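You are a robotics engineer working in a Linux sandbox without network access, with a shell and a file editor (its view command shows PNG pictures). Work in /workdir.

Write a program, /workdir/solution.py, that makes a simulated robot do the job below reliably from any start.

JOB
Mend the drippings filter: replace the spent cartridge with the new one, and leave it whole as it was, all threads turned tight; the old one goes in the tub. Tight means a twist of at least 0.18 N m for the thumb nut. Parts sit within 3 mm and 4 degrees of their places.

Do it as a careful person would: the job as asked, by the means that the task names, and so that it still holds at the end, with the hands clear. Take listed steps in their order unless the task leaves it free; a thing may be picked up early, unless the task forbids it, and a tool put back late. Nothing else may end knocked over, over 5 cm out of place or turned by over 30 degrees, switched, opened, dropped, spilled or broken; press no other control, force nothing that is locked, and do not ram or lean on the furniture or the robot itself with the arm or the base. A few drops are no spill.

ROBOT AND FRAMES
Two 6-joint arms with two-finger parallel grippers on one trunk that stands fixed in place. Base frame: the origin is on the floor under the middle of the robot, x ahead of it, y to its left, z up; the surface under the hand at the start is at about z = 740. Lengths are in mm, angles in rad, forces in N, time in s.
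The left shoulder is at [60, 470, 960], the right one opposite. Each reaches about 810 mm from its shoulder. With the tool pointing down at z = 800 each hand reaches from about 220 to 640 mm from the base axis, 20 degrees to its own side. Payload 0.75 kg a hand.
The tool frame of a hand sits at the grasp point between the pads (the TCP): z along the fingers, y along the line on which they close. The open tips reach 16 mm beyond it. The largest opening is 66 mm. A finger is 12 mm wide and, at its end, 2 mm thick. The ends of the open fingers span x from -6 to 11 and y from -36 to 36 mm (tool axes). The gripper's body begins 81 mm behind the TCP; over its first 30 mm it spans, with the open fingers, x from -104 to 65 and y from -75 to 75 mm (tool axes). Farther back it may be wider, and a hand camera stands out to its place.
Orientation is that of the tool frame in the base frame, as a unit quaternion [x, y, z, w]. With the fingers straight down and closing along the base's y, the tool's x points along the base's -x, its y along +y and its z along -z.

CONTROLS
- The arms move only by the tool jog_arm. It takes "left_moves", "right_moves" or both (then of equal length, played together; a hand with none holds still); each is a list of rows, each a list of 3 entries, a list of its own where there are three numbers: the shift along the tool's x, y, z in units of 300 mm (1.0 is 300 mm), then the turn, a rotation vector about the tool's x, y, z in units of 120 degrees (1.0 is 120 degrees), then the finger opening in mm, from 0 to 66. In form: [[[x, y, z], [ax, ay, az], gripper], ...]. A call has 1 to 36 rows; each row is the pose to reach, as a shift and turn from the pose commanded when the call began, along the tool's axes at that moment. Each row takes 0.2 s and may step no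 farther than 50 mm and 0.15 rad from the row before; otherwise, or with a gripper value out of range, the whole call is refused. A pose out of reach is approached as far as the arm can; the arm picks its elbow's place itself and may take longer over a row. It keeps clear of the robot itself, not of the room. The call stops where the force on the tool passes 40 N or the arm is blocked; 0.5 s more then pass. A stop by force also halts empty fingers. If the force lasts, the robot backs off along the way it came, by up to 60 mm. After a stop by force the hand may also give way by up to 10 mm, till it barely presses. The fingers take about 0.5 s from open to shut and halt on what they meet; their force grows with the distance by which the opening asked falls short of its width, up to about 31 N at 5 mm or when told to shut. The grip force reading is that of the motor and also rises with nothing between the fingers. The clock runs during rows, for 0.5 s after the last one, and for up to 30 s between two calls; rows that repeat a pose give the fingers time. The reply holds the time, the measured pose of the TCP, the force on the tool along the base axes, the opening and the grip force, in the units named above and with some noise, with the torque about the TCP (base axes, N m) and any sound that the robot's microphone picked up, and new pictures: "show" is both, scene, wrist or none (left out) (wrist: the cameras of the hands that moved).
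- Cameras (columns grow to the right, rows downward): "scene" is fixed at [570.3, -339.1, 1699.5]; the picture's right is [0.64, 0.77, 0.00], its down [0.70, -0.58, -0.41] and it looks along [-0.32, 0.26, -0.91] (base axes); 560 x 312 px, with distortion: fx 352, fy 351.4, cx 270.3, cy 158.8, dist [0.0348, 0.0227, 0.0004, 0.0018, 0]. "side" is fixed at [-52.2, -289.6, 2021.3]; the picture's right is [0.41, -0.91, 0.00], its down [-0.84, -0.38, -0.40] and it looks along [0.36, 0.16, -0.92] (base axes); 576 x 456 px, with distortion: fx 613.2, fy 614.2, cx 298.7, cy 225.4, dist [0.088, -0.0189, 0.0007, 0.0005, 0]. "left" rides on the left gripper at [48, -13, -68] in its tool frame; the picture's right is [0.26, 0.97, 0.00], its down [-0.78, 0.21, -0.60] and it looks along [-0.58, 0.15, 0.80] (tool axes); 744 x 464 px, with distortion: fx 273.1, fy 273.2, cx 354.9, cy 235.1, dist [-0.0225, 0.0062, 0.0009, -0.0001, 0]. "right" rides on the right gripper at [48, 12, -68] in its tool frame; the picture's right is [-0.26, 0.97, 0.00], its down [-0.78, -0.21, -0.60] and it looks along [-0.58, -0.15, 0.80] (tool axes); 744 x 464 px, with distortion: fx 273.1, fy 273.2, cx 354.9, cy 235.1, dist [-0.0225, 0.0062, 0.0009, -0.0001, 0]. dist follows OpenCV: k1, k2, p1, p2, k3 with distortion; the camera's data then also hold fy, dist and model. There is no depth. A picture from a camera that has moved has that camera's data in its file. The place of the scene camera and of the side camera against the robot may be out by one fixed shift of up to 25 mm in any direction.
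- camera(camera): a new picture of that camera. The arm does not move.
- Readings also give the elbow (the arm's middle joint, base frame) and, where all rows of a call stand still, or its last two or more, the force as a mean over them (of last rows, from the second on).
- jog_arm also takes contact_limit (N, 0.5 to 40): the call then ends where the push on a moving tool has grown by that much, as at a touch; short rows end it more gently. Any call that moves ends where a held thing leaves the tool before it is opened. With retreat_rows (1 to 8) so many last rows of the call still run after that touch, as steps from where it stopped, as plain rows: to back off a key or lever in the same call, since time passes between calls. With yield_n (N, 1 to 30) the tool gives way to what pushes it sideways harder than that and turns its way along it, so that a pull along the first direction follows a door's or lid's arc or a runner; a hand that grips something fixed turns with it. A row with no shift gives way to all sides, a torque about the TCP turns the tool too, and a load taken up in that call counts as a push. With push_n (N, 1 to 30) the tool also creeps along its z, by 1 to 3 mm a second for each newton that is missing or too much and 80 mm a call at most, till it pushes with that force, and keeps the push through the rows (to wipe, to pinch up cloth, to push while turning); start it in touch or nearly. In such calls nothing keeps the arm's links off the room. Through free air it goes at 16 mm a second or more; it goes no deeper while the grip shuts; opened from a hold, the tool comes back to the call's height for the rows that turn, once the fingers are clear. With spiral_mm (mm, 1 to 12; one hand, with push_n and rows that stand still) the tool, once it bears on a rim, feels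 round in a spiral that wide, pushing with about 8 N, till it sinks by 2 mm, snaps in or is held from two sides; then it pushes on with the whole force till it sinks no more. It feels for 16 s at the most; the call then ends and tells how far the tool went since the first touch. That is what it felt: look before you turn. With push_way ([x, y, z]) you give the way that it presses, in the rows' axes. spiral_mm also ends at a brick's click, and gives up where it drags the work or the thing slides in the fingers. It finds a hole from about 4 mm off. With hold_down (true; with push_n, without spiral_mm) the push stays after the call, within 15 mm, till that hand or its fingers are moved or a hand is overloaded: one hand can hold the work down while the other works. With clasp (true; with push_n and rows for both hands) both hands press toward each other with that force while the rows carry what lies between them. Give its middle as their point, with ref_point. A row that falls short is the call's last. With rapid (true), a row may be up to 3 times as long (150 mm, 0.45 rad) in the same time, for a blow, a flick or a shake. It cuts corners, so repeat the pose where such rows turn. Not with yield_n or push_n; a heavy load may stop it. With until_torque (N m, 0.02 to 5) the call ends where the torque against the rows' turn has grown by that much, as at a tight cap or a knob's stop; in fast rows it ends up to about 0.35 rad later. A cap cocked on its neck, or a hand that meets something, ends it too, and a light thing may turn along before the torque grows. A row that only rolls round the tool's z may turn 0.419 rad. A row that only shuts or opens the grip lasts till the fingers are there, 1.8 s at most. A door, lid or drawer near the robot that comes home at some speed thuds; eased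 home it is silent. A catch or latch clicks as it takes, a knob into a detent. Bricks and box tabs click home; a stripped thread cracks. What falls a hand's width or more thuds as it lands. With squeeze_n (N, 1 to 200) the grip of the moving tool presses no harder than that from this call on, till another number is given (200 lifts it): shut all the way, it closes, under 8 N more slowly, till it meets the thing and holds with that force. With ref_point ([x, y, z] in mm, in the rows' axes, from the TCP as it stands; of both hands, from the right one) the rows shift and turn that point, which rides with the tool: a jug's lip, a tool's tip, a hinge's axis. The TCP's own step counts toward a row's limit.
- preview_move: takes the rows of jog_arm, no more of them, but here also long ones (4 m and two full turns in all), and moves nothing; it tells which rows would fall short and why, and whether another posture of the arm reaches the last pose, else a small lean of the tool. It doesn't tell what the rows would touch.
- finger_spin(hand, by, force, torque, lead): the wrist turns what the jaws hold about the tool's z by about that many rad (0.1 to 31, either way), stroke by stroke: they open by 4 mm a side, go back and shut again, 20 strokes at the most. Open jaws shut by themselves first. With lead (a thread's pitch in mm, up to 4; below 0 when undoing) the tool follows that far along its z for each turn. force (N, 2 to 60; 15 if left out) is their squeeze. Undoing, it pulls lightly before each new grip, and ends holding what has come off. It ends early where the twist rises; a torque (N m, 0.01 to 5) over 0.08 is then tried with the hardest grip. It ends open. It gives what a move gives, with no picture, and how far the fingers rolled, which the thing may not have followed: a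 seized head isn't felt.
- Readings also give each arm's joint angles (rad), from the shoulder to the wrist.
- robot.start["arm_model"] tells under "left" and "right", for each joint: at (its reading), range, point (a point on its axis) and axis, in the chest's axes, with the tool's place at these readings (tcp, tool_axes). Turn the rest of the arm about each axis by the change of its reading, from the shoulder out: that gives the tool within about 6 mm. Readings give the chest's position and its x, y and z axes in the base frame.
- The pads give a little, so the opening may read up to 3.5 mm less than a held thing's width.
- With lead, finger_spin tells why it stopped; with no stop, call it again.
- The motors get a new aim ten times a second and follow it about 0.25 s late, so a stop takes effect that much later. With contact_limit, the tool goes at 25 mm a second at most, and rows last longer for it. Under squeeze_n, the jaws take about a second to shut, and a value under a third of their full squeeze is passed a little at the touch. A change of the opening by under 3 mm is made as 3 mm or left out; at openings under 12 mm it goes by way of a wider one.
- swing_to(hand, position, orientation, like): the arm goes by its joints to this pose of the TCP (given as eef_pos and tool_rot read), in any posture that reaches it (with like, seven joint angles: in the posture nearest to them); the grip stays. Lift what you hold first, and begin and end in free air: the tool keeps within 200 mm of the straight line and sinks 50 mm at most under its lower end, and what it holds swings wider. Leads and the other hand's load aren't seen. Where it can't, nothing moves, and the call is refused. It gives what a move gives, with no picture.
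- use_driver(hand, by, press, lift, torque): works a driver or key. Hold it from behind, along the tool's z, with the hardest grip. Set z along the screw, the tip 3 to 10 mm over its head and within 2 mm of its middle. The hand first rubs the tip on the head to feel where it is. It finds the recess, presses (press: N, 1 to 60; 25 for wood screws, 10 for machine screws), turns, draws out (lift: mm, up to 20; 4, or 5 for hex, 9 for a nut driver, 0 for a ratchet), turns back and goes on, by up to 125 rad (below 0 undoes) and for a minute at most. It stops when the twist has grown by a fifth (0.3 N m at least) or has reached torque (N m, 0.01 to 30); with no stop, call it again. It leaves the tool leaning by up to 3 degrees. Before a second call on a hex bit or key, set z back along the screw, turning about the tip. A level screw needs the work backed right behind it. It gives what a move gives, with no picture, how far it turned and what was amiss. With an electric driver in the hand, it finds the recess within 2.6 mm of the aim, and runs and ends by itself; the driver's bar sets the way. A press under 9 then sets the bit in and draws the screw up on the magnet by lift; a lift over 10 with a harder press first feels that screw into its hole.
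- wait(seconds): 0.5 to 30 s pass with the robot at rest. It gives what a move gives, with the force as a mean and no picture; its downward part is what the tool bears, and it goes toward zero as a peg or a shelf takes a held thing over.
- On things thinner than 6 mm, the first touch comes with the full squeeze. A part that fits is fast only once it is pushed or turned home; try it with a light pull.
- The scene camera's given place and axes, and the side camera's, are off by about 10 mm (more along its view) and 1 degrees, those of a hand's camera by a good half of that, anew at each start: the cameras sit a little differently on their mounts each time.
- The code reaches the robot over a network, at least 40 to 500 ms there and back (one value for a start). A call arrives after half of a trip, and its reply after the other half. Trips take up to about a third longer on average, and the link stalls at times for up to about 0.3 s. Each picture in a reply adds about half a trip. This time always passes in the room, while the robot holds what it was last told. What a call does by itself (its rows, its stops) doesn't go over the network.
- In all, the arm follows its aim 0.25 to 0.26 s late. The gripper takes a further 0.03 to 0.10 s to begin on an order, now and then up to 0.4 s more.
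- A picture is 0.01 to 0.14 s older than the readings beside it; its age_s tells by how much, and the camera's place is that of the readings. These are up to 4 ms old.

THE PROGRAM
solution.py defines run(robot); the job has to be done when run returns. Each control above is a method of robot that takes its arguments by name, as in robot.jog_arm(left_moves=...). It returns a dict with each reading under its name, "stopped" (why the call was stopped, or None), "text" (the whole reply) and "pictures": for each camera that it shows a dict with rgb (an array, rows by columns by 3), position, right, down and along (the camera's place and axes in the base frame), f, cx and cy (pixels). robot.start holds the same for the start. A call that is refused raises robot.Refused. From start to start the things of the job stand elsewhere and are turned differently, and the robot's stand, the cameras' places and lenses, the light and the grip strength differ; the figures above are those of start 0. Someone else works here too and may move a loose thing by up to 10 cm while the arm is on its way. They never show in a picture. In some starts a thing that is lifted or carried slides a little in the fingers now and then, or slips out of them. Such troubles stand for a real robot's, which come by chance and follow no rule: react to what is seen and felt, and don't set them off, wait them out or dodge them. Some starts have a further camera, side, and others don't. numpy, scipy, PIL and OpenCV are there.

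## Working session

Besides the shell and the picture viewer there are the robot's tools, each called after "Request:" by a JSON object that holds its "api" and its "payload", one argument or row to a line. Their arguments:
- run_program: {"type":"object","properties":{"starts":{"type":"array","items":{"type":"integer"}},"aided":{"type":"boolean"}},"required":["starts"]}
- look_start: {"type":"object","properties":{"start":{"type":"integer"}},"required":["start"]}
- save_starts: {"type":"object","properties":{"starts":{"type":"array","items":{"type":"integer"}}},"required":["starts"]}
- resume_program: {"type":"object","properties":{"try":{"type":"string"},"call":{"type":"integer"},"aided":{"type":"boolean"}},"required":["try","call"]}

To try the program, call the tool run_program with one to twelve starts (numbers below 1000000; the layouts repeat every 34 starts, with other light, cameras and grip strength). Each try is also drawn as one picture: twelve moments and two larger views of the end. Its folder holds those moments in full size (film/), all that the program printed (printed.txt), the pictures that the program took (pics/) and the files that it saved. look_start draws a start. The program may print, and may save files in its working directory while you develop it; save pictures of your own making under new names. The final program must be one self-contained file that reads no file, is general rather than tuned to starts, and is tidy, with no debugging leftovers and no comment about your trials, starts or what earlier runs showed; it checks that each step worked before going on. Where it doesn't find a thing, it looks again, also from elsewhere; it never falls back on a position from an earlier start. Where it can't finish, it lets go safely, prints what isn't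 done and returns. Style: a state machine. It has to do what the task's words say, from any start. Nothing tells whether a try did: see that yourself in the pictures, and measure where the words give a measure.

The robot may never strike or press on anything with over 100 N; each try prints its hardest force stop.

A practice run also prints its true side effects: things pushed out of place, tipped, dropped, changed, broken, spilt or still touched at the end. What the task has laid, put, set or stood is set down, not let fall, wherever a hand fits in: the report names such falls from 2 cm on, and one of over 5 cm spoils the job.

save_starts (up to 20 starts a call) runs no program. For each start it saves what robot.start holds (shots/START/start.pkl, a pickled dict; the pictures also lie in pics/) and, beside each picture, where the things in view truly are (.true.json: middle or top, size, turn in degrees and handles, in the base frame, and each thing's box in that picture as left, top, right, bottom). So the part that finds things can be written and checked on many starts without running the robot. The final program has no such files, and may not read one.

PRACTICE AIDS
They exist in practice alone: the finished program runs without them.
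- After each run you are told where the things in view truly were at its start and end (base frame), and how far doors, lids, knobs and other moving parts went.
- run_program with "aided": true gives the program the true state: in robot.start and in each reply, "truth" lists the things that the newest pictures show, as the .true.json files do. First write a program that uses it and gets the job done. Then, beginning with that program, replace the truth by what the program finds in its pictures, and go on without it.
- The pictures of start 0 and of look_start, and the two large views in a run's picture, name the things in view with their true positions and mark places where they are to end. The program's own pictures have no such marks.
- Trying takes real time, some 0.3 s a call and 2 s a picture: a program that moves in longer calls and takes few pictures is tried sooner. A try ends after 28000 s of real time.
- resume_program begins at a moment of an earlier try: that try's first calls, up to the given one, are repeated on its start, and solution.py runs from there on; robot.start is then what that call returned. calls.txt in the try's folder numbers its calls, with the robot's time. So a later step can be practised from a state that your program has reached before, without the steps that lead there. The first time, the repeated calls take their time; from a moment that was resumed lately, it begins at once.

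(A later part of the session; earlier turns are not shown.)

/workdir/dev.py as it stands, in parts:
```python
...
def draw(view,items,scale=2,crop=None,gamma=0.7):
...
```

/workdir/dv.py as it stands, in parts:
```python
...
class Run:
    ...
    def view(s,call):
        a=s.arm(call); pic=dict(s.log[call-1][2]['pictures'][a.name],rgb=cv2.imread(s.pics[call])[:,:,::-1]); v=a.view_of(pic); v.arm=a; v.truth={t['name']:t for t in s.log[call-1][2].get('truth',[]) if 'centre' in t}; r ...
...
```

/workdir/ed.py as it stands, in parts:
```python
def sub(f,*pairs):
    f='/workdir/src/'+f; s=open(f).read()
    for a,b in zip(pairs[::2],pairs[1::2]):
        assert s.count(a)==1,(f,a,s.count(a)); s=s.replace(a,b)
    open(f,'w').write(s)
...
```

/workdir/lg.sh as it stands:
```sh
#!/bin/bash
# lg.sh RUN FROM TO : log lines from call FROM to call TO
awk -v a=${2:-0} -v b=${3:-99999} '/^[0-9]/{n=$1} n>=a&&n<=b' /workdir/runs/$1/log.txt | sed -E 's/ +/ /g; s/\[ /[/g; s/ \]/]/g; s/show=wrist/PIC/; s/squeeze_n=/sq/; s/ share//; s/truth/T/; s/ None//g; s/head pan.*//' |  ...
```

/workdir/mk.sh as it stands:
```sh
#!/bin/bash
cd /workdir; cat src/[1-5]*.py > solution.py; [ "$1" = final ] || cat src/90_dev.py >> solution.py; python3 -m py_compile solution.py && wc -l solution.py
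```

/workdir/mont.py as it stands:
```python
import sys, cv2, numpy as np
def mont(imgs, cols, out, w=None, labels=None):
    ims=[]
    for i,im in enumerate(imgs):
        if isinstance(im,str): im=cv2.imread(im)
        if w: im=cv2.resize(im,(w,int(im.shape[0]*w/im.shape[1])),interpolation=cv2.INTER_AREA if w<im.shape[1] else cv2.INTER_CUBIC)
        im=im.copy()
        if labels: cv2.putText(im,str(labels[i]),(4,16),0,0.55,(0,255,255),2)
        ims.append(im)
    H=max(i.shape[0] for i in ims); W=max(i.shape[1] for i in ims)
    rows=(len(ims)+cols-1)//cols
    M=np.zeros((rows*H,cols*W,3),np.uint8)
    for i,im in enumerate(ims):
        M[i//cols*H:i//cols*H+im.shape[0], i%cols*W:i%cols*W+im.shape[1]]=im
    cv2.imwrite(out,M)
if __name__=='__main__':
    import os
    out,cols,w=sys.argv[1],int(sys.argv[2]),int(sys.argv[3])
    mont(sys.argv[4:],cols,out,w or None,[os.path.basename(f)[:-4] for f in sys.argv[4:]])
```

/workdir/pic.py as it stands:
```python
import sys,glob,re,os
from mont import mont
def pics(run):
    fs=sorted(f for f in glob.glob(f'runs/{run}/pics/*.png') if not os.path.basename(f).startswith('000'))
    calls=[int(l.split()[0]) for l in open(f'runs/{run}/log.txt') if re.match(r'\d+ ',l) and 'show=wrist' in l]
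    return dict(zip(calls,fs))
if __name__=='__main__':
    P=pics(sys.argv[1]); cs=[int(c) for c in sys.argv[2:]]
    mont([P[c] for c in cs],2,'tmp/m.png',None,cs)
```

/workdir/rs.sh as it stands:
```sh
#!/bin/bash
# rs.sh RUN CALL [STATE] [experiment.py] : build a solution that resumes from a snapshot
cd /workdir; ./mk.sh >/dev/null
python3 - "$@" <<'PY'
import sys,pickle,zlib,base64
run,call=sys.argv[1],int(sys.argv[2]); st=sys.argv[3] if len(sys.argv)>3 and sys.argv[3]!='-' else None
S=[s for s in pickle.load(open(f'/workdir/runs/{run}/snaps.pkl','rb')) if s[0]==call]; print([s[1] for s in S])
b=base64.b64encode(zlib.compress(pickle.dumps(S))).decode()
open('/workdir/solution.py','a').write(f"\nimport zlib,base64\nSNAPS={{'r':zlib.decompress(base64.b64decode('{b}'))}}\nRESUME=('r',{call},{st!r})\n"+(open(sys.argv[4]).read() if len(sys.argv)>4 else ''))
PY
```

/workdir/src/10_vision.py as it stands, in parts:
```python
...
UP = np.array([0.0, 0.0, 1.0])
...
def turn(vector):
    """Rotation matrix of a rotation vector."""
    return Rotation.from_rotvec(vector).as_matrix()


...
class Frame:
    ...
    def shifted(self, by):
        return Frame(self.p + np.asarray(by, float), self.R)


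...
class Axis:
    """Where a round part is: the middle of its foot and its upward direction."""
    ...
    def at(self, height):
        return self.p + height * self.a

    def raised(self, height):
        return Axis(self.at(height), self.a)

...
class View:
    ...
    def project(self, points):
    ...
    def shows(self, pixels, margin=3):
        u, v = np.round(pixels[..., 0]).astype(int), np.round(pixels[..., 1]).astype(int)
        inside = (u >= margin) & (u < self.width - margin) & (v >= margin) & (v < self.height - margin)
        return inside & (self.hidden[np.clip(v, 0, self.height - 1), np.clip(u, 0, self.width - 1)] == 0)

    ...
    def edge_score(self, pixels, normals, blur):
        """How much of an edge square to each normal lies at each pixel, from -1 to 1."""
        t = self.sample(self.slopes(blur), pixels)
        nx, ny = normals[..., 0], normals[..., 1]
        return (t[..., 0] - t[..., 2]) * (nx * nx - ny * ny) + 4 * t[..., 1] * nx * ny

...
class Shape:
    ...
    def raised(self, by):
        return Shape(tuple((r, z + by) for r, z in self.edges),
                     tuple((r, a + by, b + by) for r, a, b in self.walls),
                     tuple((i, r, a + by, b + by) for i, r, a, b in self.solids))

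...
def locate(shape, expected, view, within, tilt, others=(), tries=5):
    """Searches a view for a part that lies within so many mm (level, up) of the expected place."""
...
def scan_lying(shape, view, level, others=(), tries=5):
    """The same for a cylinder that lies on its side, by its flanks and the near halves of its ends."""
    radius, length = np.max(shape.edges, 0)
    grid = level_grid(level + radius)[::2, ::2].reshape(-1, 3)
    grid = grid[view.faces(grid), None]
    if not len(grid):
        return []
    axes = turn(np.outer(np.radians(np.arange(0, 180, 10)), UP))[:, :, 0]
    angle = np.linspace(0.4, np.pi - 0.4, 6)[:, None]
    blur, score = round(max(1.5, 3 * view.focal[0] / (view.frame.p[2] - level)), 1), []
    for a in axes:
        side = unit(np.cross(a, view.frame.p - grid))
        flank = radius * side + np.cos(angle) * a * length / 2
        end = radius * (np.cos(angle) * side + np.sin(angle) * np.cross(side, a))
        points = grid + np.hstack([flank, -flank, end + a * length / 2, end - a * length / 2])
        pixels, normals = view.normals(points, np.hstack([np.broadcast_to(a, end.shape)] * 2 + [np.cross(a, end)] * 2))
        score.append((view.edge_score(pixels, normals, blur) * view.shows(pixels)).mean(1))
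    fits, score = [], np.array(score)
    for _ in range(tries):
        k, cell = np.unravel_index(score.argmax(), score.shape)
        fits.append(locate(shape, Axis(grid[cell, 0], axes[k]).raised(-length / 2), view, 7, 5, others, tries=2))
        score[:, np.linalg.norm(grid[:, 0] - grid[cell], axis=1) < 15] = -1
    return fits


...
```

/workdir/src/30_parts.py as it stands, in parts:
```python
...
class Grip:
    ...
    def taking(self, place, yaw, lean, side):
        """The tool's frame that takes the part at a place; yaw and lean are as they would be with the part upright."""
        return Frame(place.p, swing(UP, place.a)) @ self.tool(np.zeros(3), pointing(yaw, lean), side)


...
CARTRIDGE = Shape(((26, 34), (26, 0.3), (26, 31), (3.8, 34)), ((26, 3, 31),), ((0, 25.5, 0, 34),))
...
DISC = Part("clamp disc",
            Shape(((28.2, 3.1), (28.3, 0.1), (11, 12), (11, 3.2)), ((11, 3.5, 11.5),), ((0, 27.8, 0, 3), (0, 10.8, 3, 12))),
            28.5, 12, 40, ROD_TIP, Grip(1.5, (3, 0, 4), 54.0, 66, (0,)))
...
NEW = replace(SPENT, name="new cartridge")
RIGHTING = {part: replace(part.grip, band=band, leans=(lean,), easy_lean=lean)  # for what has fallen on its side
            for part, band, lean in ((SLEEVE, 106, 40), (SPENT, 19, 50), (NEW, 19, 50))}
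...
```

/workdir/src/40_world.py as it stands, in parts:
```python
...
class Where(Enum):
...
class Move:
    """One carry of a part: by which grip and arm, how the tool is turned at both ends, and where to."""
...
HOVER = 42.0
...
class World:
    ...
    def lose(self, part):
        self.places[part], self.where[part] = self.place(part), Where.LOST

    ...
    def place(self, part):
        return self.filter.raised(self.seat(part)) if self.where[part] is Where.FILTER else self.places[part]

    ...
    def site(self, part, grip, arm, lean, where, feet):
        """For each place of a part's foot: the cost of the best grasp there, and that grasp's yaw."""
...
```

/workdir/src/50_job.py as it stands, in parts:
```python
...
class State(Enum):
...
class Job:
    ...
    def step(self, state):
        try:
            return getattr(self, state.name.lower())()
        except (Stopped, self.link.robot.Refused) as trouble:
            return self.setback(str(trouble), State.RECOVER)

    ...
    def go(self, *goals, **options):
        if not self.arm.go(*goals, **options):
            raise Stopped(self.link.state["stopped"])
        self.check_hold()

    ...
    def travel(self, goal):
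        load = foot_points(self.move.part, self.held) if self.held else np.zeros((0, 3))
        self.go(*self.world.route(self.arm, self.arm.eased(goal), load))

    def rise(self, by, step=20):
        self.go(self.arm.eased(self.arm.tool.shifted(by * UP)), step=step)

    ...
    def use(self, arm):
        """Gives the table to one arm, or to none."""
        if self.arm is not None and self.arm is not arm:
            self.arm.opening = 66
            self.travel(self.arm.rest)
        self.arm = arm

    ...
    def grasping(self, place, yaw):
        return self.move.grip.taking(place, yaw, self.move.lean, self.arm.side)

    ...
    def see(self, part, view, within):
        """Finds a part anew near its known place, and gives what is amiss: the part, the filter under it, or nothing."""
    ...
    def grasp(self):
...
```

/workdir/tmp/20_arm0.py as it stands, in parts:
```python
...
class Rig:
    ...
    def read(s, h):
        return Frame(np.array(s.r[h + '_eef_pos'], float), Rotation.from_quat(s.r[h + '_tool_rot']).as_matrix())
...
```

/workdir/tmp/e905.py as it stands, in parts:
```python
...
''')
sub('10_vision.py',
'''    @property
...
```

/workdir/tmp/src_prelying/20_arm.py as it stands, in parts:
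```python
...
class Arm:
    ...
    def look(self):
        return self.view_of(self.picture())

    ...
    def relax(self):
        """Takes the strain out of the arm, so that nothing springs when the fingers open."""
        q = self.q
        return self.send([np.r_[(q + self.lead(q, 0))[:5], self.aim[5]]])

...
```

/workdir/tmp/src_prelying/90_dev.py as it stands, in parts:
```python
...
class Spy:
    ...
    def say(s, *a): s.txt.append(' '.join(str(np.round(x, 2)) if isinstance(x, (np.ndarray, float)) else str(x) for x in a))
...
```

View /workdir/tmp/m.png

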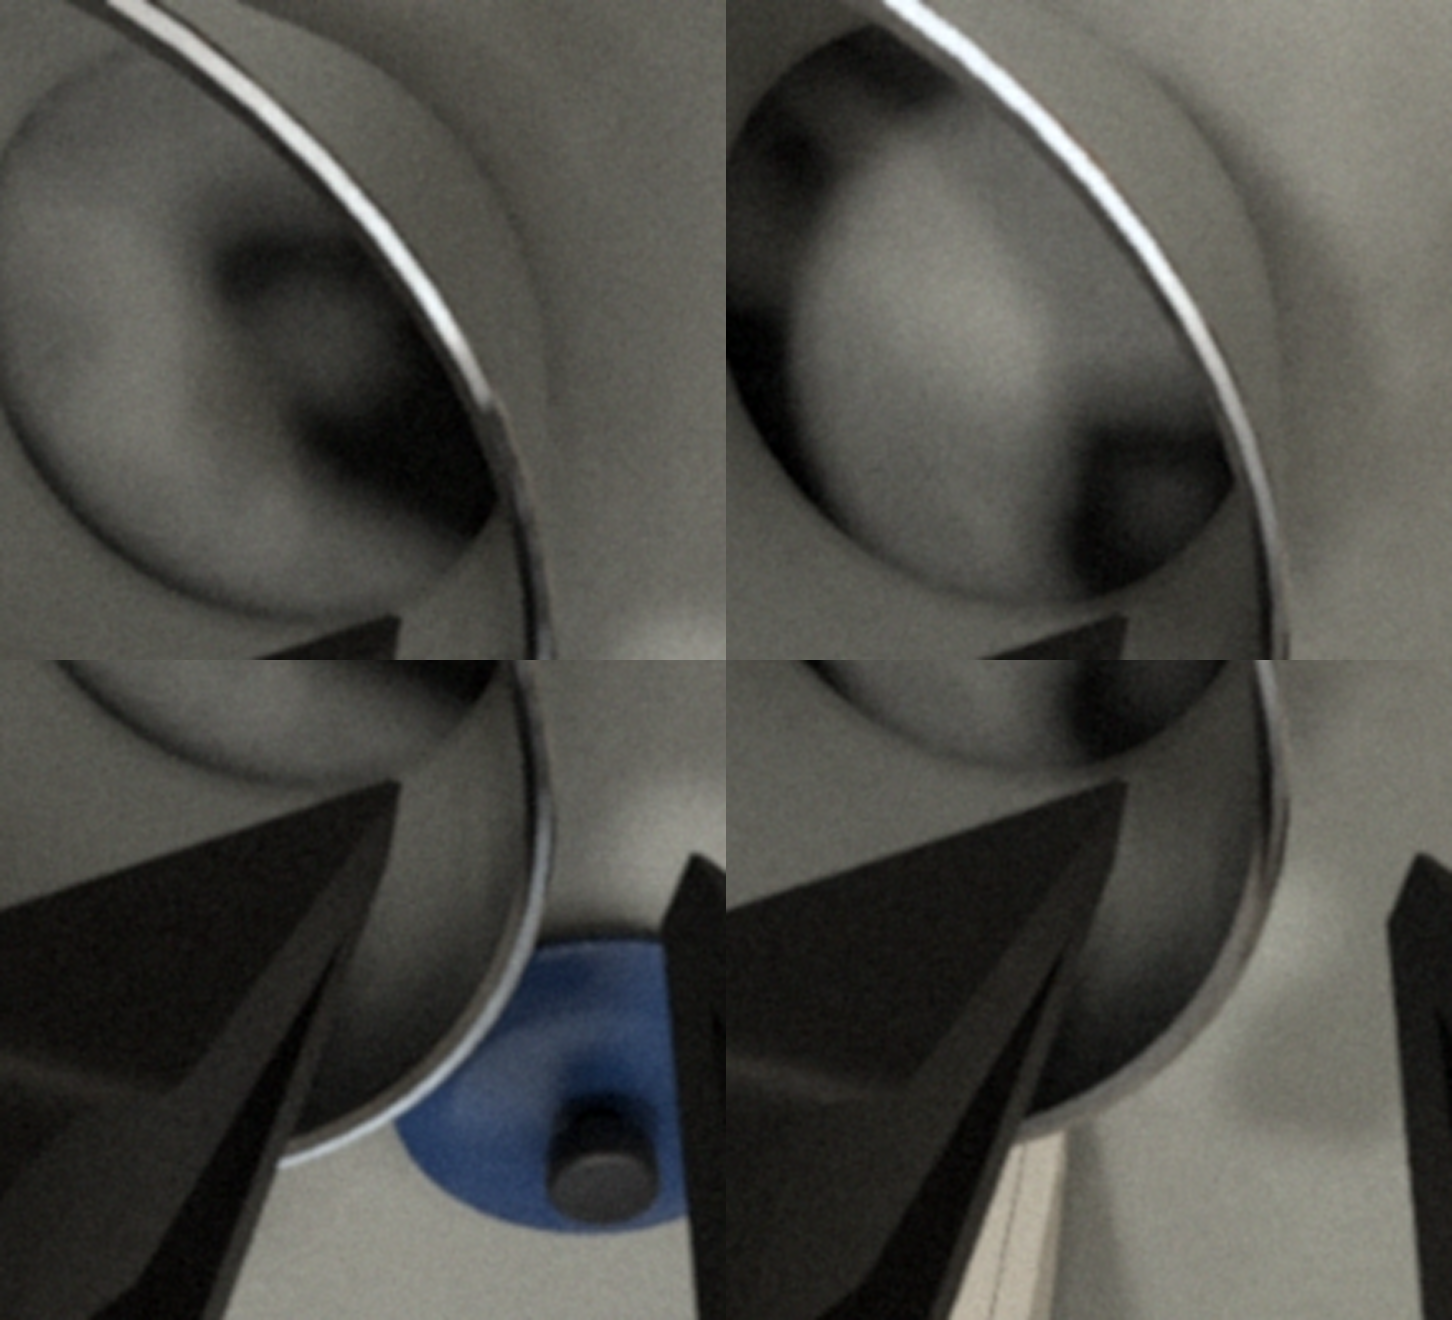

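```bash
cd /workdir && for r in 043_start113 043_start115 043_start116 043_start117; do echo $r; awk '/^[0-9]/{n=$1} /^== APPROACH (new|spent)/{print n, $0}' runs/$r/log.txt | cut -c1-140; grep "== world" runs/$r/log.txt | cut -c1-170; done; ls tmp/x*.py | tail -3; cat $(ls -t tmp/x*.py | head -1); head -5 runs/043_start113/calls.txt
```

```text
043_start113
202 == APPROACH spent cartridge right 15 w51 yaw 61 103 TUB [ 352. -200.  744.] rise 6.2
222 == APPROACH new cartridge right 30 w51 yaw 44 76 FILTER [342.  35. 834.] rise 6.2
== world [342.15  33.89 827.78] tub [ 352.   -200.    743.78] new [539.07  -3.17 737.78] leaflet [617.   -32.   739.78] [-0.73  0.15 -0.2   0.68  3.42 -1.72] [ 1.02  0.18
043_start115
212 == APPROACH spent cartridge right 15 w51 yaw 61 107 TUB [ 332. -332.  744.] rise 6.2
231 == APPROACH new cartridge right 15 w51 yaw 37 61 FILTER [340.  44. 834.] rise 6.2
238 == APPROACH new cartridge right 40 w51 yaw 22 106 FILTER [340.  44. 834.] rise 6.2
== world [338.57  42.34 827.86] tub [ 332.   -332.    743.86] new [ 538.11 -107.03  739.6 ] leaflet [657.   -94.   739.86] [ 2.15  0.37 -0.85 -0.91 -4.79 -1.61] [-2.5  -0
043_start116
207 == APPROACH spent cartridge right 15 w51 yaw 64 -37 TUB [ 400. -328.  745.] rise 6.2
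226 == APPROACH new cartridge right 15 w51 yaw 99 64 FILTER [322.  66. 835.] rise 6.2
== world [322.13  64.74 828.75] tub [ 400.   -328.    744.75] new [ 316.56 -114.04  740.37] leaflet [503.    88.   740.75] [-1.54 -0.33 -0.32  4.98 -0.11 -0.48] [-0.67 -0
043_start117
219 == APPROACH spent cartridge right 15 w51 yaw 60 101 TUB [ 332. -236.  745.] rise 6.2
238 == APPROACH new cartridge right 15 w51 yaw 43 60 FILTER [359.  54. 835.] rise 6.2
245 == APPROACH new cartridge right 30 w51 yaw 93 60 FILTER [359.  54. 835.] rise 6.2
== world [357.66  52.65 828.69] tub [ 332.   -236.    744.69] new [469.78 -89.6  739.9 ] leaflet [560.   -74.   740.69] [ 0.52  0.05 -0.48 -0.62  0.11  1.22] [-0.04 -0.08
1 3.5 s jog_arm
2 6.5 s jog_arm
3 8.6 s jog_arm
4 9.7 s jog_arm
5 10.5 s jog_armls: cannot access 'tmp/x*.py': No such file or directory
ls: cannot access 'tmp/x*.py': No such file or directory
```

```bash
cd /workdir && cat > tmp/x_lie.py <<'E'
def EXPERIMENT(J, g):
    w = J.world
    arm = J.arms[1]
    grip = RIGHTING[NEW]
    cost, yaw = [v[0] for v in w.site(NEW, grip, arm, 50, Where.TABLE, w.places[NEW].p[None])]
    g.say('== exp', cost, yaw)
    J.move = Move(NEW, grip, arm, 50, yaw, Where.TABLE, w.places[NEW].p, yaw)
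    J.use(arm); arm.opening = 66
    J.travel(J.grasping(w.place(NEW).raised(HOVER), yaw))
    J.see(NEW, arm.look(), (20, 12))
    J.grasp()
    foot = np.array([LIE_X, LIE_Y, w.table + 26])
    a = turn(UP * math.radians(LIE_YAW))[:, 0]
    tool = grip.taking(Axis(foot, a), LIE_YAW, 50, arm.side)
    J.travel(tool.shifted(30 * UP))
    J.go(tool.shifted(2 * UP), step=10)
    arm.relax(); arm.grip(66)
    w.places[NEW] = arm.tool @ J.held
    J.held = None
    J.rise(60)
    w.lose(NEW); w.dropped.add(NEW)
    state = State.CHOOSE
    while state is not State.DONE and w.where[DISC] is not Where.HAND:
        state = J.step(state)
LIE_X, LIE_Y, LIE_YAW = 340, -150, 40
E
./rs.sh 043_start116 226 APPROACH tmp/x_lie.py; sed -n 224,228p runs/043_start116/calls.txt; ./lg.sh 043_start116 222 229
```

```text
['CHOOSE', 'APPROACH']
224 382.3 s jog_arm
225 383.7 s jog_arm
226 384.5 s jog_arm
227 391.4 s jog_arm
228 392.2 s jog_arm
222 r 3 t 380.3 [402.3 -329. 772.5] [13. -9.] F [-6 0 20] Tz -0.22 roll 1.58 gap 50.8 
== RELEASE spent cartridge rise 6.2
223 r 1 t 381.1 [402.4 -328.8 772.6] [13. -8.9] F [-2 -2 -2] Tz 0.2 roll 1.57 gap 50.8 
224 r 2 sq200 t 382.3 [402.3 -328.7 772.7] [12.9 -8.9] F [1 2 -2] Tz 0.01 roll 1.57 gap 65.7 
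225 r 4 t 383.7 [402.6 -328.4 816.2] [12.8 -8.9] F [0 -1 -9] Tz 0.17 roll 1.46 gap 65.7 
226 r 1 PIC t 384.5 [402.8 -328.3 816.6] [12.8 -8.9] F [0 -1 -8] Tz 0.11 roll 1.46 gap 65.7 
 T spent cartridge [401.0, -327.0, 761.0] 115.0 0
 fit see 0.57/235 [400.2 -327.8 743.9] [0.7 0.1] moved [-1. 0.2 -0.4] 
== CHOOSE rise 6.2
== APPROACH new cartridge right 15 w51 yaw 99 64 FILTER [322. 66. 835.] rise 6.2
227 r 25 t 391.4 [315. -113.9 809.3] [-2.6 14.5] F [-2 -3 5] Tz 0.14 roll -1.14 gap 65.7 
228 r 1 PIC t 392.2 [315.1 -113.8 809.1] [-2.5 14.5] F [-1 -2 5] Tz 0.06 roll -1.14 gap 65.7 
 fit see 0.57/235 [318.9 -111. 740.5] [-0. -0.4] moved [2.3 3.1 0.1] 
229 r 3 t 394.4 [320.9 -108.6 784.5] [-2.2 15.] F [-6 -6 5] Tz 0.06 roll -1.18 gap 65.7 
```

Request:
{"api": "resume_program", "payload": {
  "try": "043_start116",
  "call": 226,
  "aided": true
}}

```text
start 116: the program ran to its end; ended at 434 s after 22 calls; force stops 0; side effects: none; picture: runs/045_start116/film.png
truly, at the start (base frame, mm): drippings crock middle [321.0, 67.0, 816.0], turned -145.0 degrees; new cartridge middle [318.0, -110.0, 757.0], turned -74.0 degrees; hopper sleeve middle [321.0, 67.0, 875.0], turned -145.0 degrees; strainer basket middle [321.0, 67.0, 918.0], turned -145.0 degrees; filter lid middle [321.0, 67.0, 945.0], turned -145.0 degrees; scrap top [396.0, -332.0, 744.0], turned -72.0 degrees; tub middle [396.0, -332.0, 760.0], turned -72.0 degrees; drippings filter leaflet middle [591.0, 65.0, 873.0], turned -108.0 degrees
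truly, at the end (base frame, mm): drippings crock middle [321.0, 67.0, 816.0], turned -145.0 degrees; red seal disc middle [321.0, 67.0, 831.0], turned -145.0 degrees; new cartridge middle [348.0, -134.0, 766.0], turned 130.0 degrees; clamp disc middle [292.0, 300.0, 761.0], turned -138.0 degrees; hopper sleeve middle [548.0, 413.0, 795.0], turned -95.0 degrees; strainer basket middle [388.0, 395.0, 754.0], turned -101.0 degrees; filter lid middle [389.0, 235.0, 759.0], turned -123.0 degrees; spent cartridge middle [401.0, -327.0, 761.0], turned 115.0 degrees; scrap top [398.0, -332.0, 744.0], turned -72.0 degrees; tub middle [398.0, -332.0, 760.0], turned -72.0 degrees; kit label middle [347.0, 650.0, 815.0], turned -90.0 degrees; label feeder middle [373.0, 650.0, 777.0], turned -90.0 degrees
truly, parts that move: green box right lid wing turns from 90 (shut) to 0 (open) degrees: 0 at the start, 0 to 0 on the way, 0 at the end
setback at call 18 CHOOSE the new cartridge is out of reach
Given up, as the new cartridge is out of reach. Not done: the new cartridge isn't on the filter; the clamp disc isn't on the filter; the thumb nut isn't on the filter; the hopper sleeve isn't on the filter; the strainer basket isn't on the filter; the filter lid isn't on the filter; the thumb nut isn't tight.
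```

```bash
cd /workdir && ./lg.sh 045_start116 0 99 | grep -v BAD | cut -c1-150; python3 pic.py 045_start116 2 8 16 18
```

```text
== exp 4.44 114.2
1 r 33 t 392.0 [316.8 -116.1 807.7] [-17.7 40.] F [-8 -6 5] Tz 0.08 roll -2.39 gap 65.7 
2 r 1 PIC t 392.8 [317. -115.9 807.5] [-17.7 40.] F [-7 -6 5] Tz 0.1 roll -2.39 gap 65.7 
 T drippings crock [321.0, 67.0, 816.0] -145.0 0
 T new cartridge [318.0, -110.0, 757.0] -74.0 0
 T hopper sleeve [548.0, 413.0, 795.0] -95.0 0
 T strainer basket [388.0, 395.0, 754.0] -101.0 0
 T filter lid [389.0, 235.0, 759.0] -123.0 0
 fit see 0.60/243 [319.8 -109.1 740.] [-0.4 -1.2] moved [3.3 5. -0.3] 
3 r 1 t 394.5 [319.8 -112.6 808.2] [-16.9 40.9] F [-1 0 4] Tz 0.22 roll -2.40 gap 65.7 
4 r 6 t 396.3 [322.8 -111.3 765.1] [-17.5 40.9] F [-7 -5 6] Tz 0.09 roll -2.53 gap 65.7 
5 r 1 t 397.1 [320.8 -111.6 764.6] [-18. 40.6] F [-3 -1 0] Tz -0.24 roll -2.52 gap 65.7 
6 r 2 sq200 t 398.9 [320.8 -111.2 764.7] [-18. 40.6] F [-2 -2 0] Tz -0.04 roll -2.51 gap 50.8 
7 r 4 t 400.3 [319.4 -110.6 789.5] [-18.2 40.5] F [7 4 -9] Tz -0.18 roll -2.44 gap 50.8 
8 r 1 PIC t 401.1 [319.3 -110.6 789.6] [-18.2 40.5] F [7 5 -9] Tz -0.18 roll -2.44 gap 50.8 
 T new cartridge [317.0, -109.0, 782.0] -74.0 0
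 fit see_held 0.54/171 [318.6 -110. 769.6] [-0.1 0.4] moved [0.4 -1.5 7.1] 
9 r 28 t 407.8 [359.5 -135.5 798.4] [-28.5 -23.6] F [0 1 3] Tz -0.02 roll 0.08 gap 50.8 
10 r 4 t 409.3 [357.6 -130. 776.1] [-27.8 -23.3] F [-11 -9 8] Tz 0.27 roll 0.07 gap 50.8 
11 r 1 t 410.1 [356.9 -130.2 774.8] [-27.8 -23.4] F [8 10 -3] Tz 0.04 roll 0.07 gap 50.8 
12 r 2 sq200 t 411.3 [356.9 -130.2 774.8] [-27.8 -23.4] F [3 4 -3] Tz 0.02 roll 0.07 gap 66.0 
13 r 4 t 412.7 [357. -129.7 834.1] [-27.7 -23.3] F [2 2 -7] Tz -0.06 roll 0.08 gap 66.0 
== CHOOSE rise 6.2
== SEARCH new cartridge rise 6.2
14 r 8 t 415.0 [358.2 -131.8 1015.7] [-20.6 -15.4] F [1 2 -7] Tz 0.0 roll 0.09 gap 66.0 
15 r 17 t 419.0 [312.6 -278.9 1014.9] [0.1 -0.] F [9 7 3] Tz -0.01 roll -0.68 gap 66.0 
16 r 1 PIC t 419.8 [312.5 -278.9 1015.] [0.1 0.] F [8 7 3] Tz -0.06 roll -0.68 gap 66.0 
 T new cartridge [348.0, -134.0, 766.0] 130.0 90
 T clamp disc [292.0, 300.0, 761.0] -138.0 0
 T spent cartridge [401.0, -327.0, 761.0] 115.0 0
17 r 11 t 422.8 [218. -208.1 1015.7] [-0.2 -0.2] F [-4 -8 -5] Tz 0.02 roll 0.57 gap 66.0 
18 r 1 PIC t 423.6 [218.1 -207.9 1015.8] [-0.1 -0.1] F [-4 -8 -4] Tz 0.02 roll 0.57 gap 66.0 
 fit scan 0.49/100 [401.5 -329.1 742.5] [-1. -0.2] moved [1.5 -1.1 1.8] 
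 fit scan_lying 0.48/46 [504.6 -6.8 765.4] [50.2 27.6] moved [-0.6 1.7 -1.4] 
 fit scan_lying 0.47/46 [514. 0.2 758.] [53. 21.6] moved [-6.1 -2. -8.8] 
 fit scan_lying 0.41/47 [493.6 -14.3 771.8] [49.4 29.] moved [4.4 2.2 5.1] 
== CHOOSE rise 6.2
== SETBACK the new cartridge is out of reach
== GIVE_UP new cartridge rise 6.2
19 r 1 t 428.4 [218.3 -207.4 1016.3] [-0.1 -0.2] F [-2 -3 -4] Tz 0.02 roll 0.57 gap 66.0 
20 r 2 sq200 t 429.4 [218.3 -207.3 1016.4] [-0.1 -0.1] F [-2 -4 -3] Tz 0.0 roll 0.57 gap 66.0 
21 r 4 t 430.8 [218.8 -207.3 1058.3] [-0.2 -0.3] F [1 2 -6] Tz -0.01 roll 0.56 gap 66.0 
22 r 10 t 433.6 [238.3 -380.3 1090.3] [-0.1 0.] F [7 4 3] Tz -0.01 roll 0.17 gap 66.0 
== cpu 6.18
```

View /workdir/tmp/m.png

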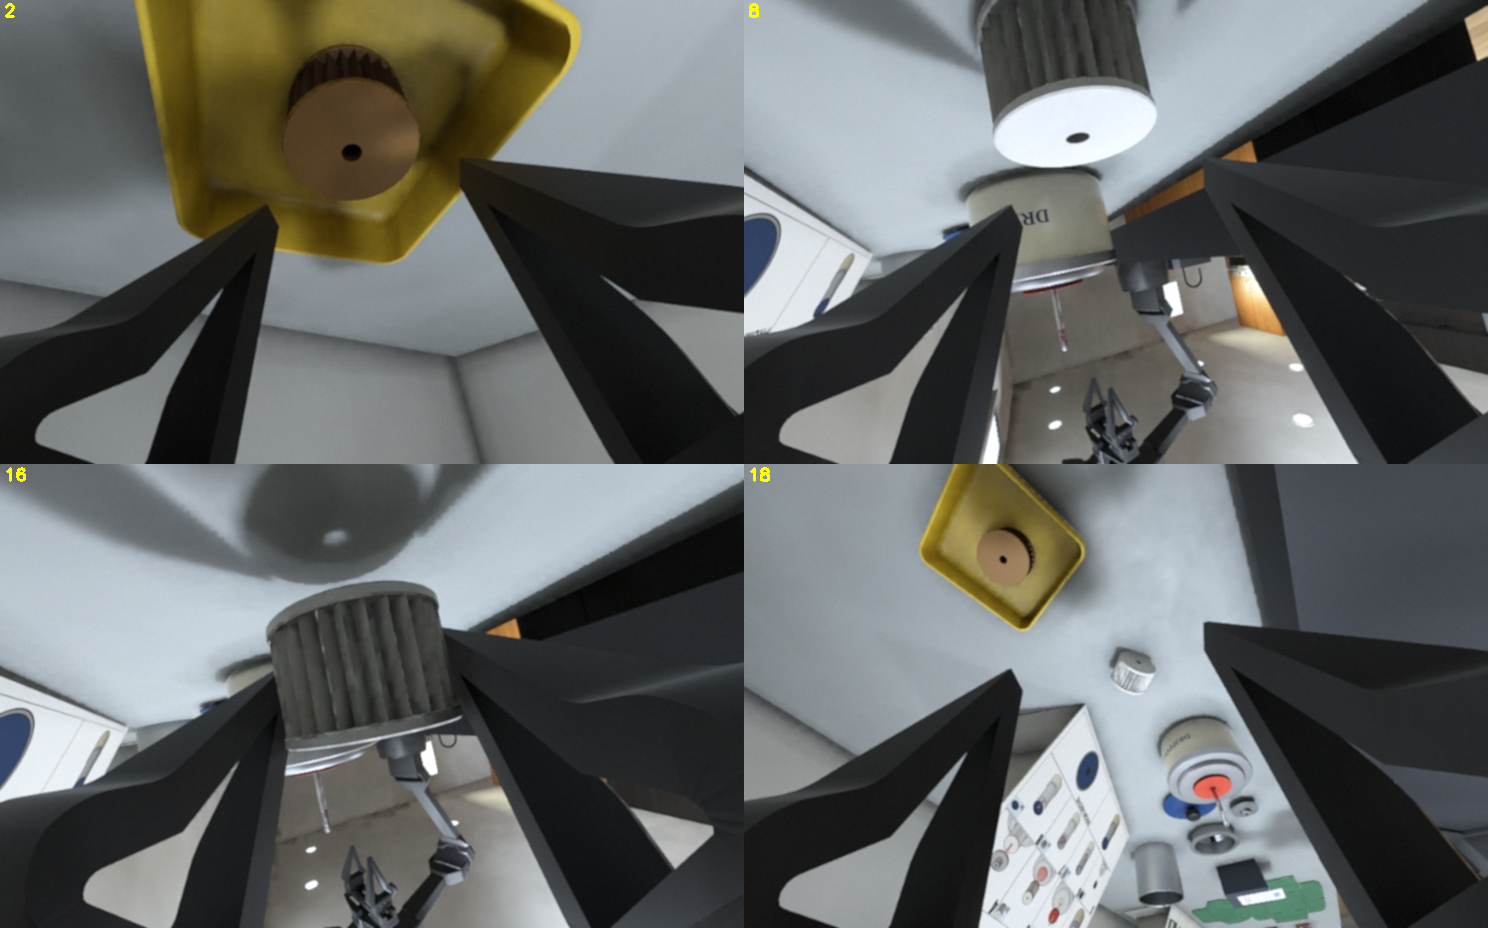

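```bash
cd /workdir && ./lg.sh 045_start116 18 18 | cut -c1-150; ls *.py; sed -n 1,40p replay.py 2>/dev/null
```

```text
18 r 1 PIC t 423.6 [218.1 -207.9 1015.8] [-0.1 -0.1] F [-4 -8 -4] Tz 0.02 roll 0.57 gap 66.0 
 fit scan 0.23/55 [292.2 234.3 741.9] [-0. 0.2] moved [-3.8 2.3 1.2] BAD
 fit scan 0.27/38 [374.9 214.8 739.4] [-0.1 0.2] moved [-5.1 -1.2 -1.3] BAD
 fit scan 0.49/100 [401.5 -329.1 742.5] [-1. -0.2] moved [1.5 -1.1 1.8] 
 fit scan 0.00/0 [320. 152. 740.8] [0. 0.] moved [0. 0. 0.] BAD
 fit scan 0.00/0 [336. 148. 740.8] [0. 0.] moved [0. 0. 0.] BAD
 fit scan_lying 0.23/55 [485.7 -70.9 771.] [53.3 21.] moved [5.6 -1.1 4.3] BAD
 fit scan_lying 0.00/0 [309. 149.1 766.8] [-43.9 36.8] moved [0. 0. 0.] BAD
 fit scan_lying 0.23/53 [491.5 -61.6 764.8] [49.2 29.4] moved [-5.8 2.9 -1.9] BAD
 fit scan_lying 0.46/22 [379.3 225.6 759.9] [-43.1 37.6] moved [-1.7 -3.5 -6.9] BAD
 fit scan_lying 0.41/23 [303.4 24.4 767.7] [-48.8 30.] moved [0.7 0.9 1.] BAD
 fit scan 0.18/70 [493.7 -16.8 741.2] [-0.1 -0.] moved [1.7 -0.8 0.5] BAD
 fit scan 0.30/69 [520.8 2.3 739.] [-0.1 0.] moved [-3.2 -1.7 -1.8] BAD
 fit scan 0.17/91 [329. -151.9 741.3] [0.1 -0.] moved [5. 4.1 0.6] BAD
 fit scan 0.33/40 [416.7 -288.6 741.] [-0. 0.] moved [0.7 -4.6 0.3] BAD
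 fit scan 0.31/46 [382.6 -318.3 741.2] [0. -0.2] moved [2.6 1.7 0.4] BAD
 fit scan_lying 0.48/46 [504.6 -6.8 765.4] [50.2 27.6] moved [-0.6 1.7 -1.4] 
 fit scan_lying 0.47/46 [514. 0.2 758.] [53. 21.6] moved [-6.1 -2. -8.8] 
 fit scan_lying 0.41/47 [493.6 -14.3 771.8] [49.4 29.] moved [4.4 2.2 5.1] 
 fit scan_lying 0.21/46 [527.2 8.6 767.2] [35.2 45.2] moved [2.1 -2.4 0.5] BAD
 fit scan_lying 0.28/48 [532.9 5.7 765.5] [56.4 10.1] moved [-2.3 0.7 -1.3] BAD
== CHOOSE rise 6.2
== SETBACK the new cartridge is out of reach
== GIVE_UP new cartridge rise 6.2
base.py
bx.py
dev.py
dv.py
ed.py
ex.py
fake.py
fin.py
fing.py
fing2.py
geo.py
mont.py
moved.py
pic.py
solution.py
t1.py
t10.py
t11.py
t12.py
t13.py
t14.py
t15.py
t16.py
t17.py
t18.py
t19.py
t2.py
t20.py
t21.py
t22.py
t23.py
t24.py
t25.py
t26.py
t27.py
t28.py
t29.py
t3.py
t30.py
t31.py
t32.py
t33.py
t4.py
t5.py
t6.py
t7.py
t8.py
t9.py
tight.py
tmc.py
tplan.py
x1.py
x2.py
x3.py
x4.py
x5.py
x6.py
```

```bash
cd /workdir && cat t33.py; cat dv.py | head -60; ls runs/045_start116/pics
```

```text
exec(open('dv.py').read())
import time
R=Run('043_start123'); ims=[]
for c in (473,475,477,479,481,486,488,490):
    v=R.view(c); t=time.time()
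    for part in (SLEEVE,NEW):
        F=scan_lying(part.shape,v,739.5); U=scan(part.shape,v,739.5)
        print(c,part.name,'%.1fs'%(time.time()-t),' | '.join('%.2f/%d %s az%.0f el%.0f'%(f.share,f.count,f.place.at(part.height/2).round(),np.degrees(np.arctan2(f.place.a[1],f.place.a[0])),np.degrees(f.place.a[2])) for f in sorted(F,key=lambda f:-f.share)[:3]),'  upright',['%.2f'%f.share for f in U])
import pickle, glob, json, sys
exec(''.join(open(f'/workdir/src/{f}.py').read() for f in('10_vision','20_arm','30_parts','40_world')))
np.set_printoptions(suppress=True,linewidth=170,precision=2)
from mont import mont
_src=open('/workdir/dev.py').read()
exec(_src[_src.index('def draw'):_src.index('def load')]); exec(_src[_src.index('def rzmap'):_src.index("exec(open('/workdir/src/20")])
class _L: pass
class Run:
    def __init__(s,name):
        s.dir=f'/workdir/runs/{name}'; s.log,s.model=pickle.load(open(s.dir+'/log2.pkl','rb'))
        s.pics=dict(zip([i+1 for i,l in enumerate(s.log) if l[2]['pictures']],[f for f in sorted(glob.glob(s.dir+'/pics/*.png'),key=lambda f:int(f.split('/')[-1].split('_')[0])) if '/000_' not in f]))
        s.fits=[dict(call=c,who=w,shape=Shape(*sh),expected=Axis(*e),place=Axis(*p),share=a,count=n,others=[(Shape(*x),Axis(*y)) for x,y in o],within=wi,tilt=t) for c,w,sh,e,p,a,n,o,wi,t in pickle.load(open(s.dir+'/fits.pkl','rb'))]
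    def arm(s,call):
        name,h,st,arms=s.log[call-1]; l=_L(); l.state=dict(st,arm_model=s.model); a=Arm(l,h); a.errors=arms[h][0]; a.mount=Frame(*arms[h][1:3]); a.friction=arms[h][3]; a.aim=arms[h][5]; return a
    def view(s,call):
        a=s.arm(call); pic=dict(s.log[call-1][2]['pictures'][a.name],rgb=cv2.imread(s.pics[call])[:,:,::-1]); v=a.view_of(pic); v.arm=a; v.truth={t['name']:t for t in s.log[call-1][2].get('truth',[]) if 'centre' in t}; return v
    def show(s,calls,out='/workdir/tmp/m.png',cols=2,scale=1,who=None):
        ims=[draw(s.view(c),[(f['shape'],f['place'],f['others']) for f in s.fits if f['call']==c and (who is None or f['who']==who)],scale) for c in calls]
        mont(ims,cols,out,None,calls)
263_right.json
263_right.png
266_right.json
266_right.png
272_right.json
272_right.png
281_right.json
281_right.png
283_right.json
283_right.png
```

```bash
cd /workdir && python3 - <<'E'
s=open('dv.py').read()
s=s.replace("""if '/000_' not in f]))""","""if '/000_' not in f][-sum(1 for l in s.log if l[2]['pictures']):]))""")
open('dv.py','w').write(s)
s=open('pic.py').read()
s=s.replace("return dict(zip(calls,fs))","return dict(zip(calls,fs[-len(calls):]))")
open('pic.py','w').write(s)
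E
cat > t34.py <<'E'
exec(open('dv.py').read())
import time
R=Run('045_start116'); ims=[]
a=turn(UP*math.radians(40))[:,0]; true=Axis(np.array([349.,-134,766.5])-17*a,a)
for c in (16,18):
    v=R.view(c); t=time.time()
    f=locate(CARTRIDGE,true,v,7,5); print('true',f.share,f.count,f.place.at(17),np.degrees(f.place.a))
    F=scan_lying(CARTRIDGE,v,740.7)
    print(c,'%.1fs'%(time.time()-t),' | '.join('%.2f/%d %s az%.0f el%.0f'%(f.share,f.count,f.place.at(17).round(),np.degrees(np.arctan2(f.place.a[1],f.place.a[0])),np.degrees(f.place.a[2])) for f in F))
    im=draw(v,[(CARTRIDGE,f.place,())],1); u,w=v.project(true.at(17)).astype(int)
    ims.append(cv2.resize(v.rgb[w-50:w+50,u-60:u+60,::-1],None,fx=6,fy=6,interpolation=cv2.INTER_CUBIC))
    ims.append(cv2.resize(im[w-50:w+50,u-60:u+60],None,fx=6,fy=6,interpolation=cv2.INTER_CUBIC))
mont(ims,2,'tmp/m.png')
E
python3 t34.py
```

```text
true 0.5433548273265136 69 [ 347.14 -138.15  765.87] [43.54 37.12 -2.95]
16 1.2s 0.23/55 [501. -65. 771.] az21 el-0 | 0.28/46 [296. 161. 770.] az140 el0 | 0.23/53 [506. -53. 765.] az31 el1 | 0.37/46 [360. 242. 768.] az139 el-1 | 0.28/55 [288.  34. 769.] az149 el-1
true 0.6421336687581841 69 [ 346.85 -138.29  762.86] [44.39 36.02 -3.84]
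18 1.7s 0.49/46 [520.   1. 765.] az29 el-1 | 0.45/46 [530.   7. 758.] az22 el2 | 0.40/47 [509.  -5. 772.] az30 el-2 | 0.22/46 [538.  22. 767.] az53 el-2 | 0.28/48 [551.  10. 767.] az10 el0
```

View /workdir/tmp/m.png

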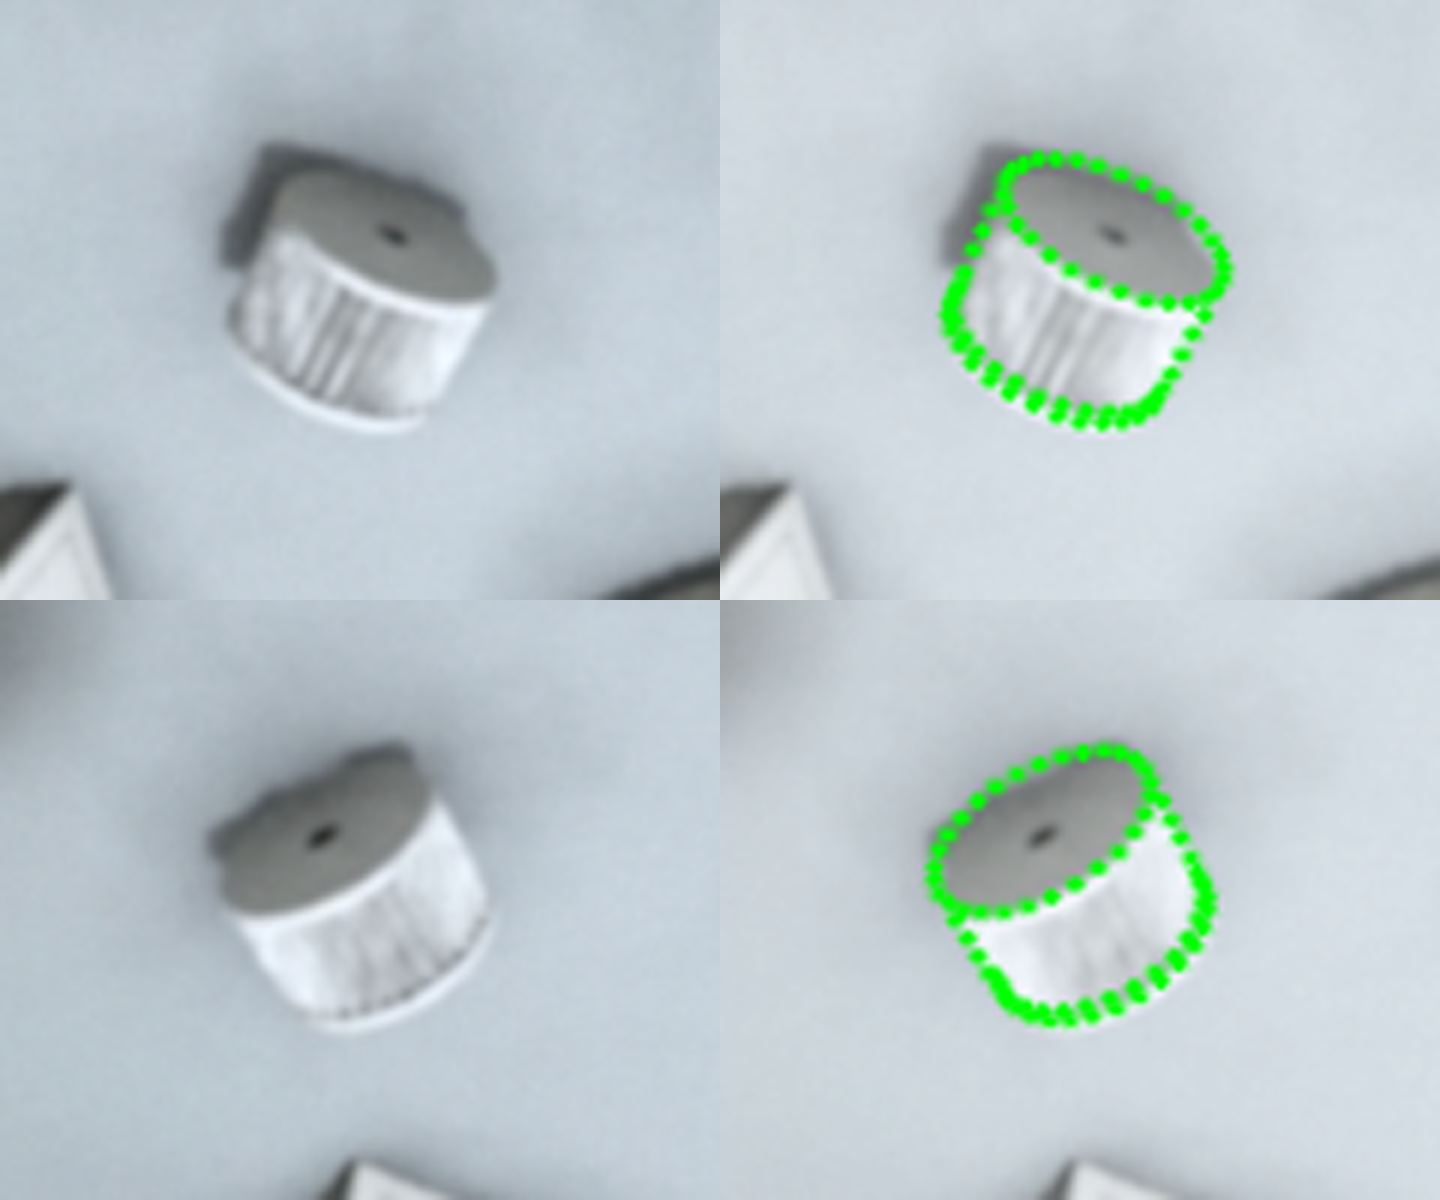

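```bash
cd /workdir && cat > tmp/e910.py <<'E'
from ed import *
sub('10_vision.py', """        score.append((view.edge_score(pixels, normals, blur) * view.shows(pixels)).mean(1))
    fits, score = [], np.array(score)""", """        sides = (view.edge_score(pixels, normals, blur) * view.shows(pixels)).reshape(len(grid), 4, -1).mean(2)
        score.append(sides.mean(1) + 2 * sides.min(1))
    fits, score = [], np.array(score)""")
E
PYTHONPATH=. python3 tmp/e910.py; python3 t34.py; python3 t33.py
```

```text
true 0.5433548273265136 69 [ 347.14 -138.15  765.87] [43.54 37.12 -2.95]
16 1.5s 0.32/46 [299. 168. 766.] az140 el1 | 0.25/48 [577. 160. 768.] az57 el-1 | 0.23/48 [368. 146. 766.] az8 el-0 | 0.35/46 [350. 178. 769.] az59 el-4 | 0.51/68 [ 347. -135.  761.] az45 el-2
true 0.6421336687581841 69 [ 346.85 -138.29  762.86] [44.39 36.02 -3.84]
18 1.9s 0.48/46 [526.   5. 760.] az29 el0 | 0.44/49 [514.  -2. 769.] az37 el0 | 0.63/69 [ 346. -139.  764.] az39 el-4 | 0.42/46 [534.  10. 755.] az21 el2 | 0.13/71 [ 575. -149.  767.] az129 el0
473 hopper sleeve 2.4s 0.71/194 [375. 184. 796.] az63 el0 | 0.54/231 [362. 191. 795.] az62 el1 | 0.28/200 [396. 211. 796.] az12 el1   upright ['0.26', '0.26', '0.20', '0.18', '0.22']
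473 new cartridge 4.0s 0.31/67 [597. -49. 768.] az138 el-1 | 0.31/69 [564. -34. 762.] az168 el1 | 0.30/54 [516.  46. 761.] az12 el0   upright ['0.31', '0.45', '0.22', '0.27', '0.23']
475 hopper sleeve 1.7s 0.27/151 [ 679. -120.  790.] az156 el-3 | 0.27/160 [ 666. -106.  794.] az153 el0 | 0.20/168 [603. -60. 794.] az86 el3   upright ['0.29', '0.31', '0.29', '0.36', '0.30']
475 new cartridge 3.0s 0.44/67 [ 528. -111.  770.] az131 el-1 | 0.36/68 [523. -99. 769.] az160 el0 | 0.29/75 [442. -22. 765.] az68 el2   upright ['0.31', '0.29', '0.31', '0.28', '0.31']
477 hopper sleeve 1.9s 0.59/164 [376. 185. 795.] az63 el0 | 0.39/176 [362. 192. 796.] az64 el1 | 0.27/114 [482.  20. 802.] az38 el-5   upright ['0.29', '0.24', '0.29', '0.27', '0.25']
477 new cartridge 3.5s 0.30/52 [511.  25. 764.] az0 el-2 | 0.30/68 [ 579. -159.  767.] az121 el-1 | 0.26/75 [457. -19. 766.] az92 el-1   upright ['0.30', '0.25', '0.35', '0.34', '0.25']
479 hopper sleeve 1.3s 0.26/152 [599. -81. 786.] az94 el3 | 0.25/159 [580. -69. 795.] az95 el-2 | 0.23/157 [558. -99. 791.] az169 el2   upright ['0.31', '0.38', '0.26', '0.30', '0.39']
479 new cartridge 2.5s 0.34/51 [506.  58. 767.] az0 el-0 | 0.32/48 [709.  63. 767.] az2 el-1 | 0.31/67 [717.  51. 777.] az141 el0   upright ['0.33', '0.26', '0.28', '0.34', '0.27']
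481 hopper sleeve 1.4s 0.34/79 [ 648. -103.  796.] az10 el-2 | 0.26/156 [432.  54. 789.] az-0 el-1 | 0.18/169 [533. -92. 795.] az157 el-0   upright ['0.28', '0.26', '0.32', '0.36', '0.26']
481 new cartridge 2.6s 0.33/68 [531. -10. 767.] az156 el2 | 0.26/68 [708.  62. 765.] az170 el1 | 0.25/66 [715.  46. 774.] az131 el1   upright ['0.31', '0.32', '0.27', '0.34', '0.24']
486 hopper sleeve 1.6s 0.59/169 [378. 188. 793.] az62 el0 | 0.29/181 [466. 105. 789.] az70 el-0 | 0.24/221 [329.  40. 796.] az159 el1   upright ['0.30', '0.27', '0.25', '0.28', '0.25']
486 new cartridge 2.9s 0.33/59 [463. 201. 768.] az83 el-1 | 0.31/59 [518. 170. 769.] az41 el-2 | 0.23/50 [436. 276. 759.] az80 el0   upright ['0.44', '0.26', '0.31', '0.30', '0.25']
488 hopper sleeve 1.9s 0.56/171 [379. 186. 794.] az62 el-0 | 0.29/168 [504. 131. 804.] az80 el-2 | 0.21/166 [497. 140. 806.] az75 el-1   upright ['0.24', '0.28', '0.32', '0.15', '0.33']
488 new cartridge 3.5s 0.33/56 [490. 106. 759.] az59 el2 | 0.32/49 [599.  98. 761.] az21 el-0 | 0.25/63 [ 647. -191.  765.] az108 el3   upright ['0.28', '0.30', '0.39', '0.28', '0.23']
490 hopper sleeve 1.7s 0.58/174 [378. 187. 793.] az62 el0 | 0.37/186 [ 611. -149.  806.] az81 el1 | 0.18/221 [ 582. -144.  789.] az169 el-0   upright ['0.37', '0.25', '0.34', '0.28', '0.36']
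490 new cartridge 3.2s 0.23/74 [ 640. -195.  766.] az99 el3 | 0.21/61 [536. 119. 768.] az119 el-0 | 0.15/71 [695. -83. 765.] az170 el-0   upright ['0.40', '0.62', '0.28', '0.32', '0.32']
```

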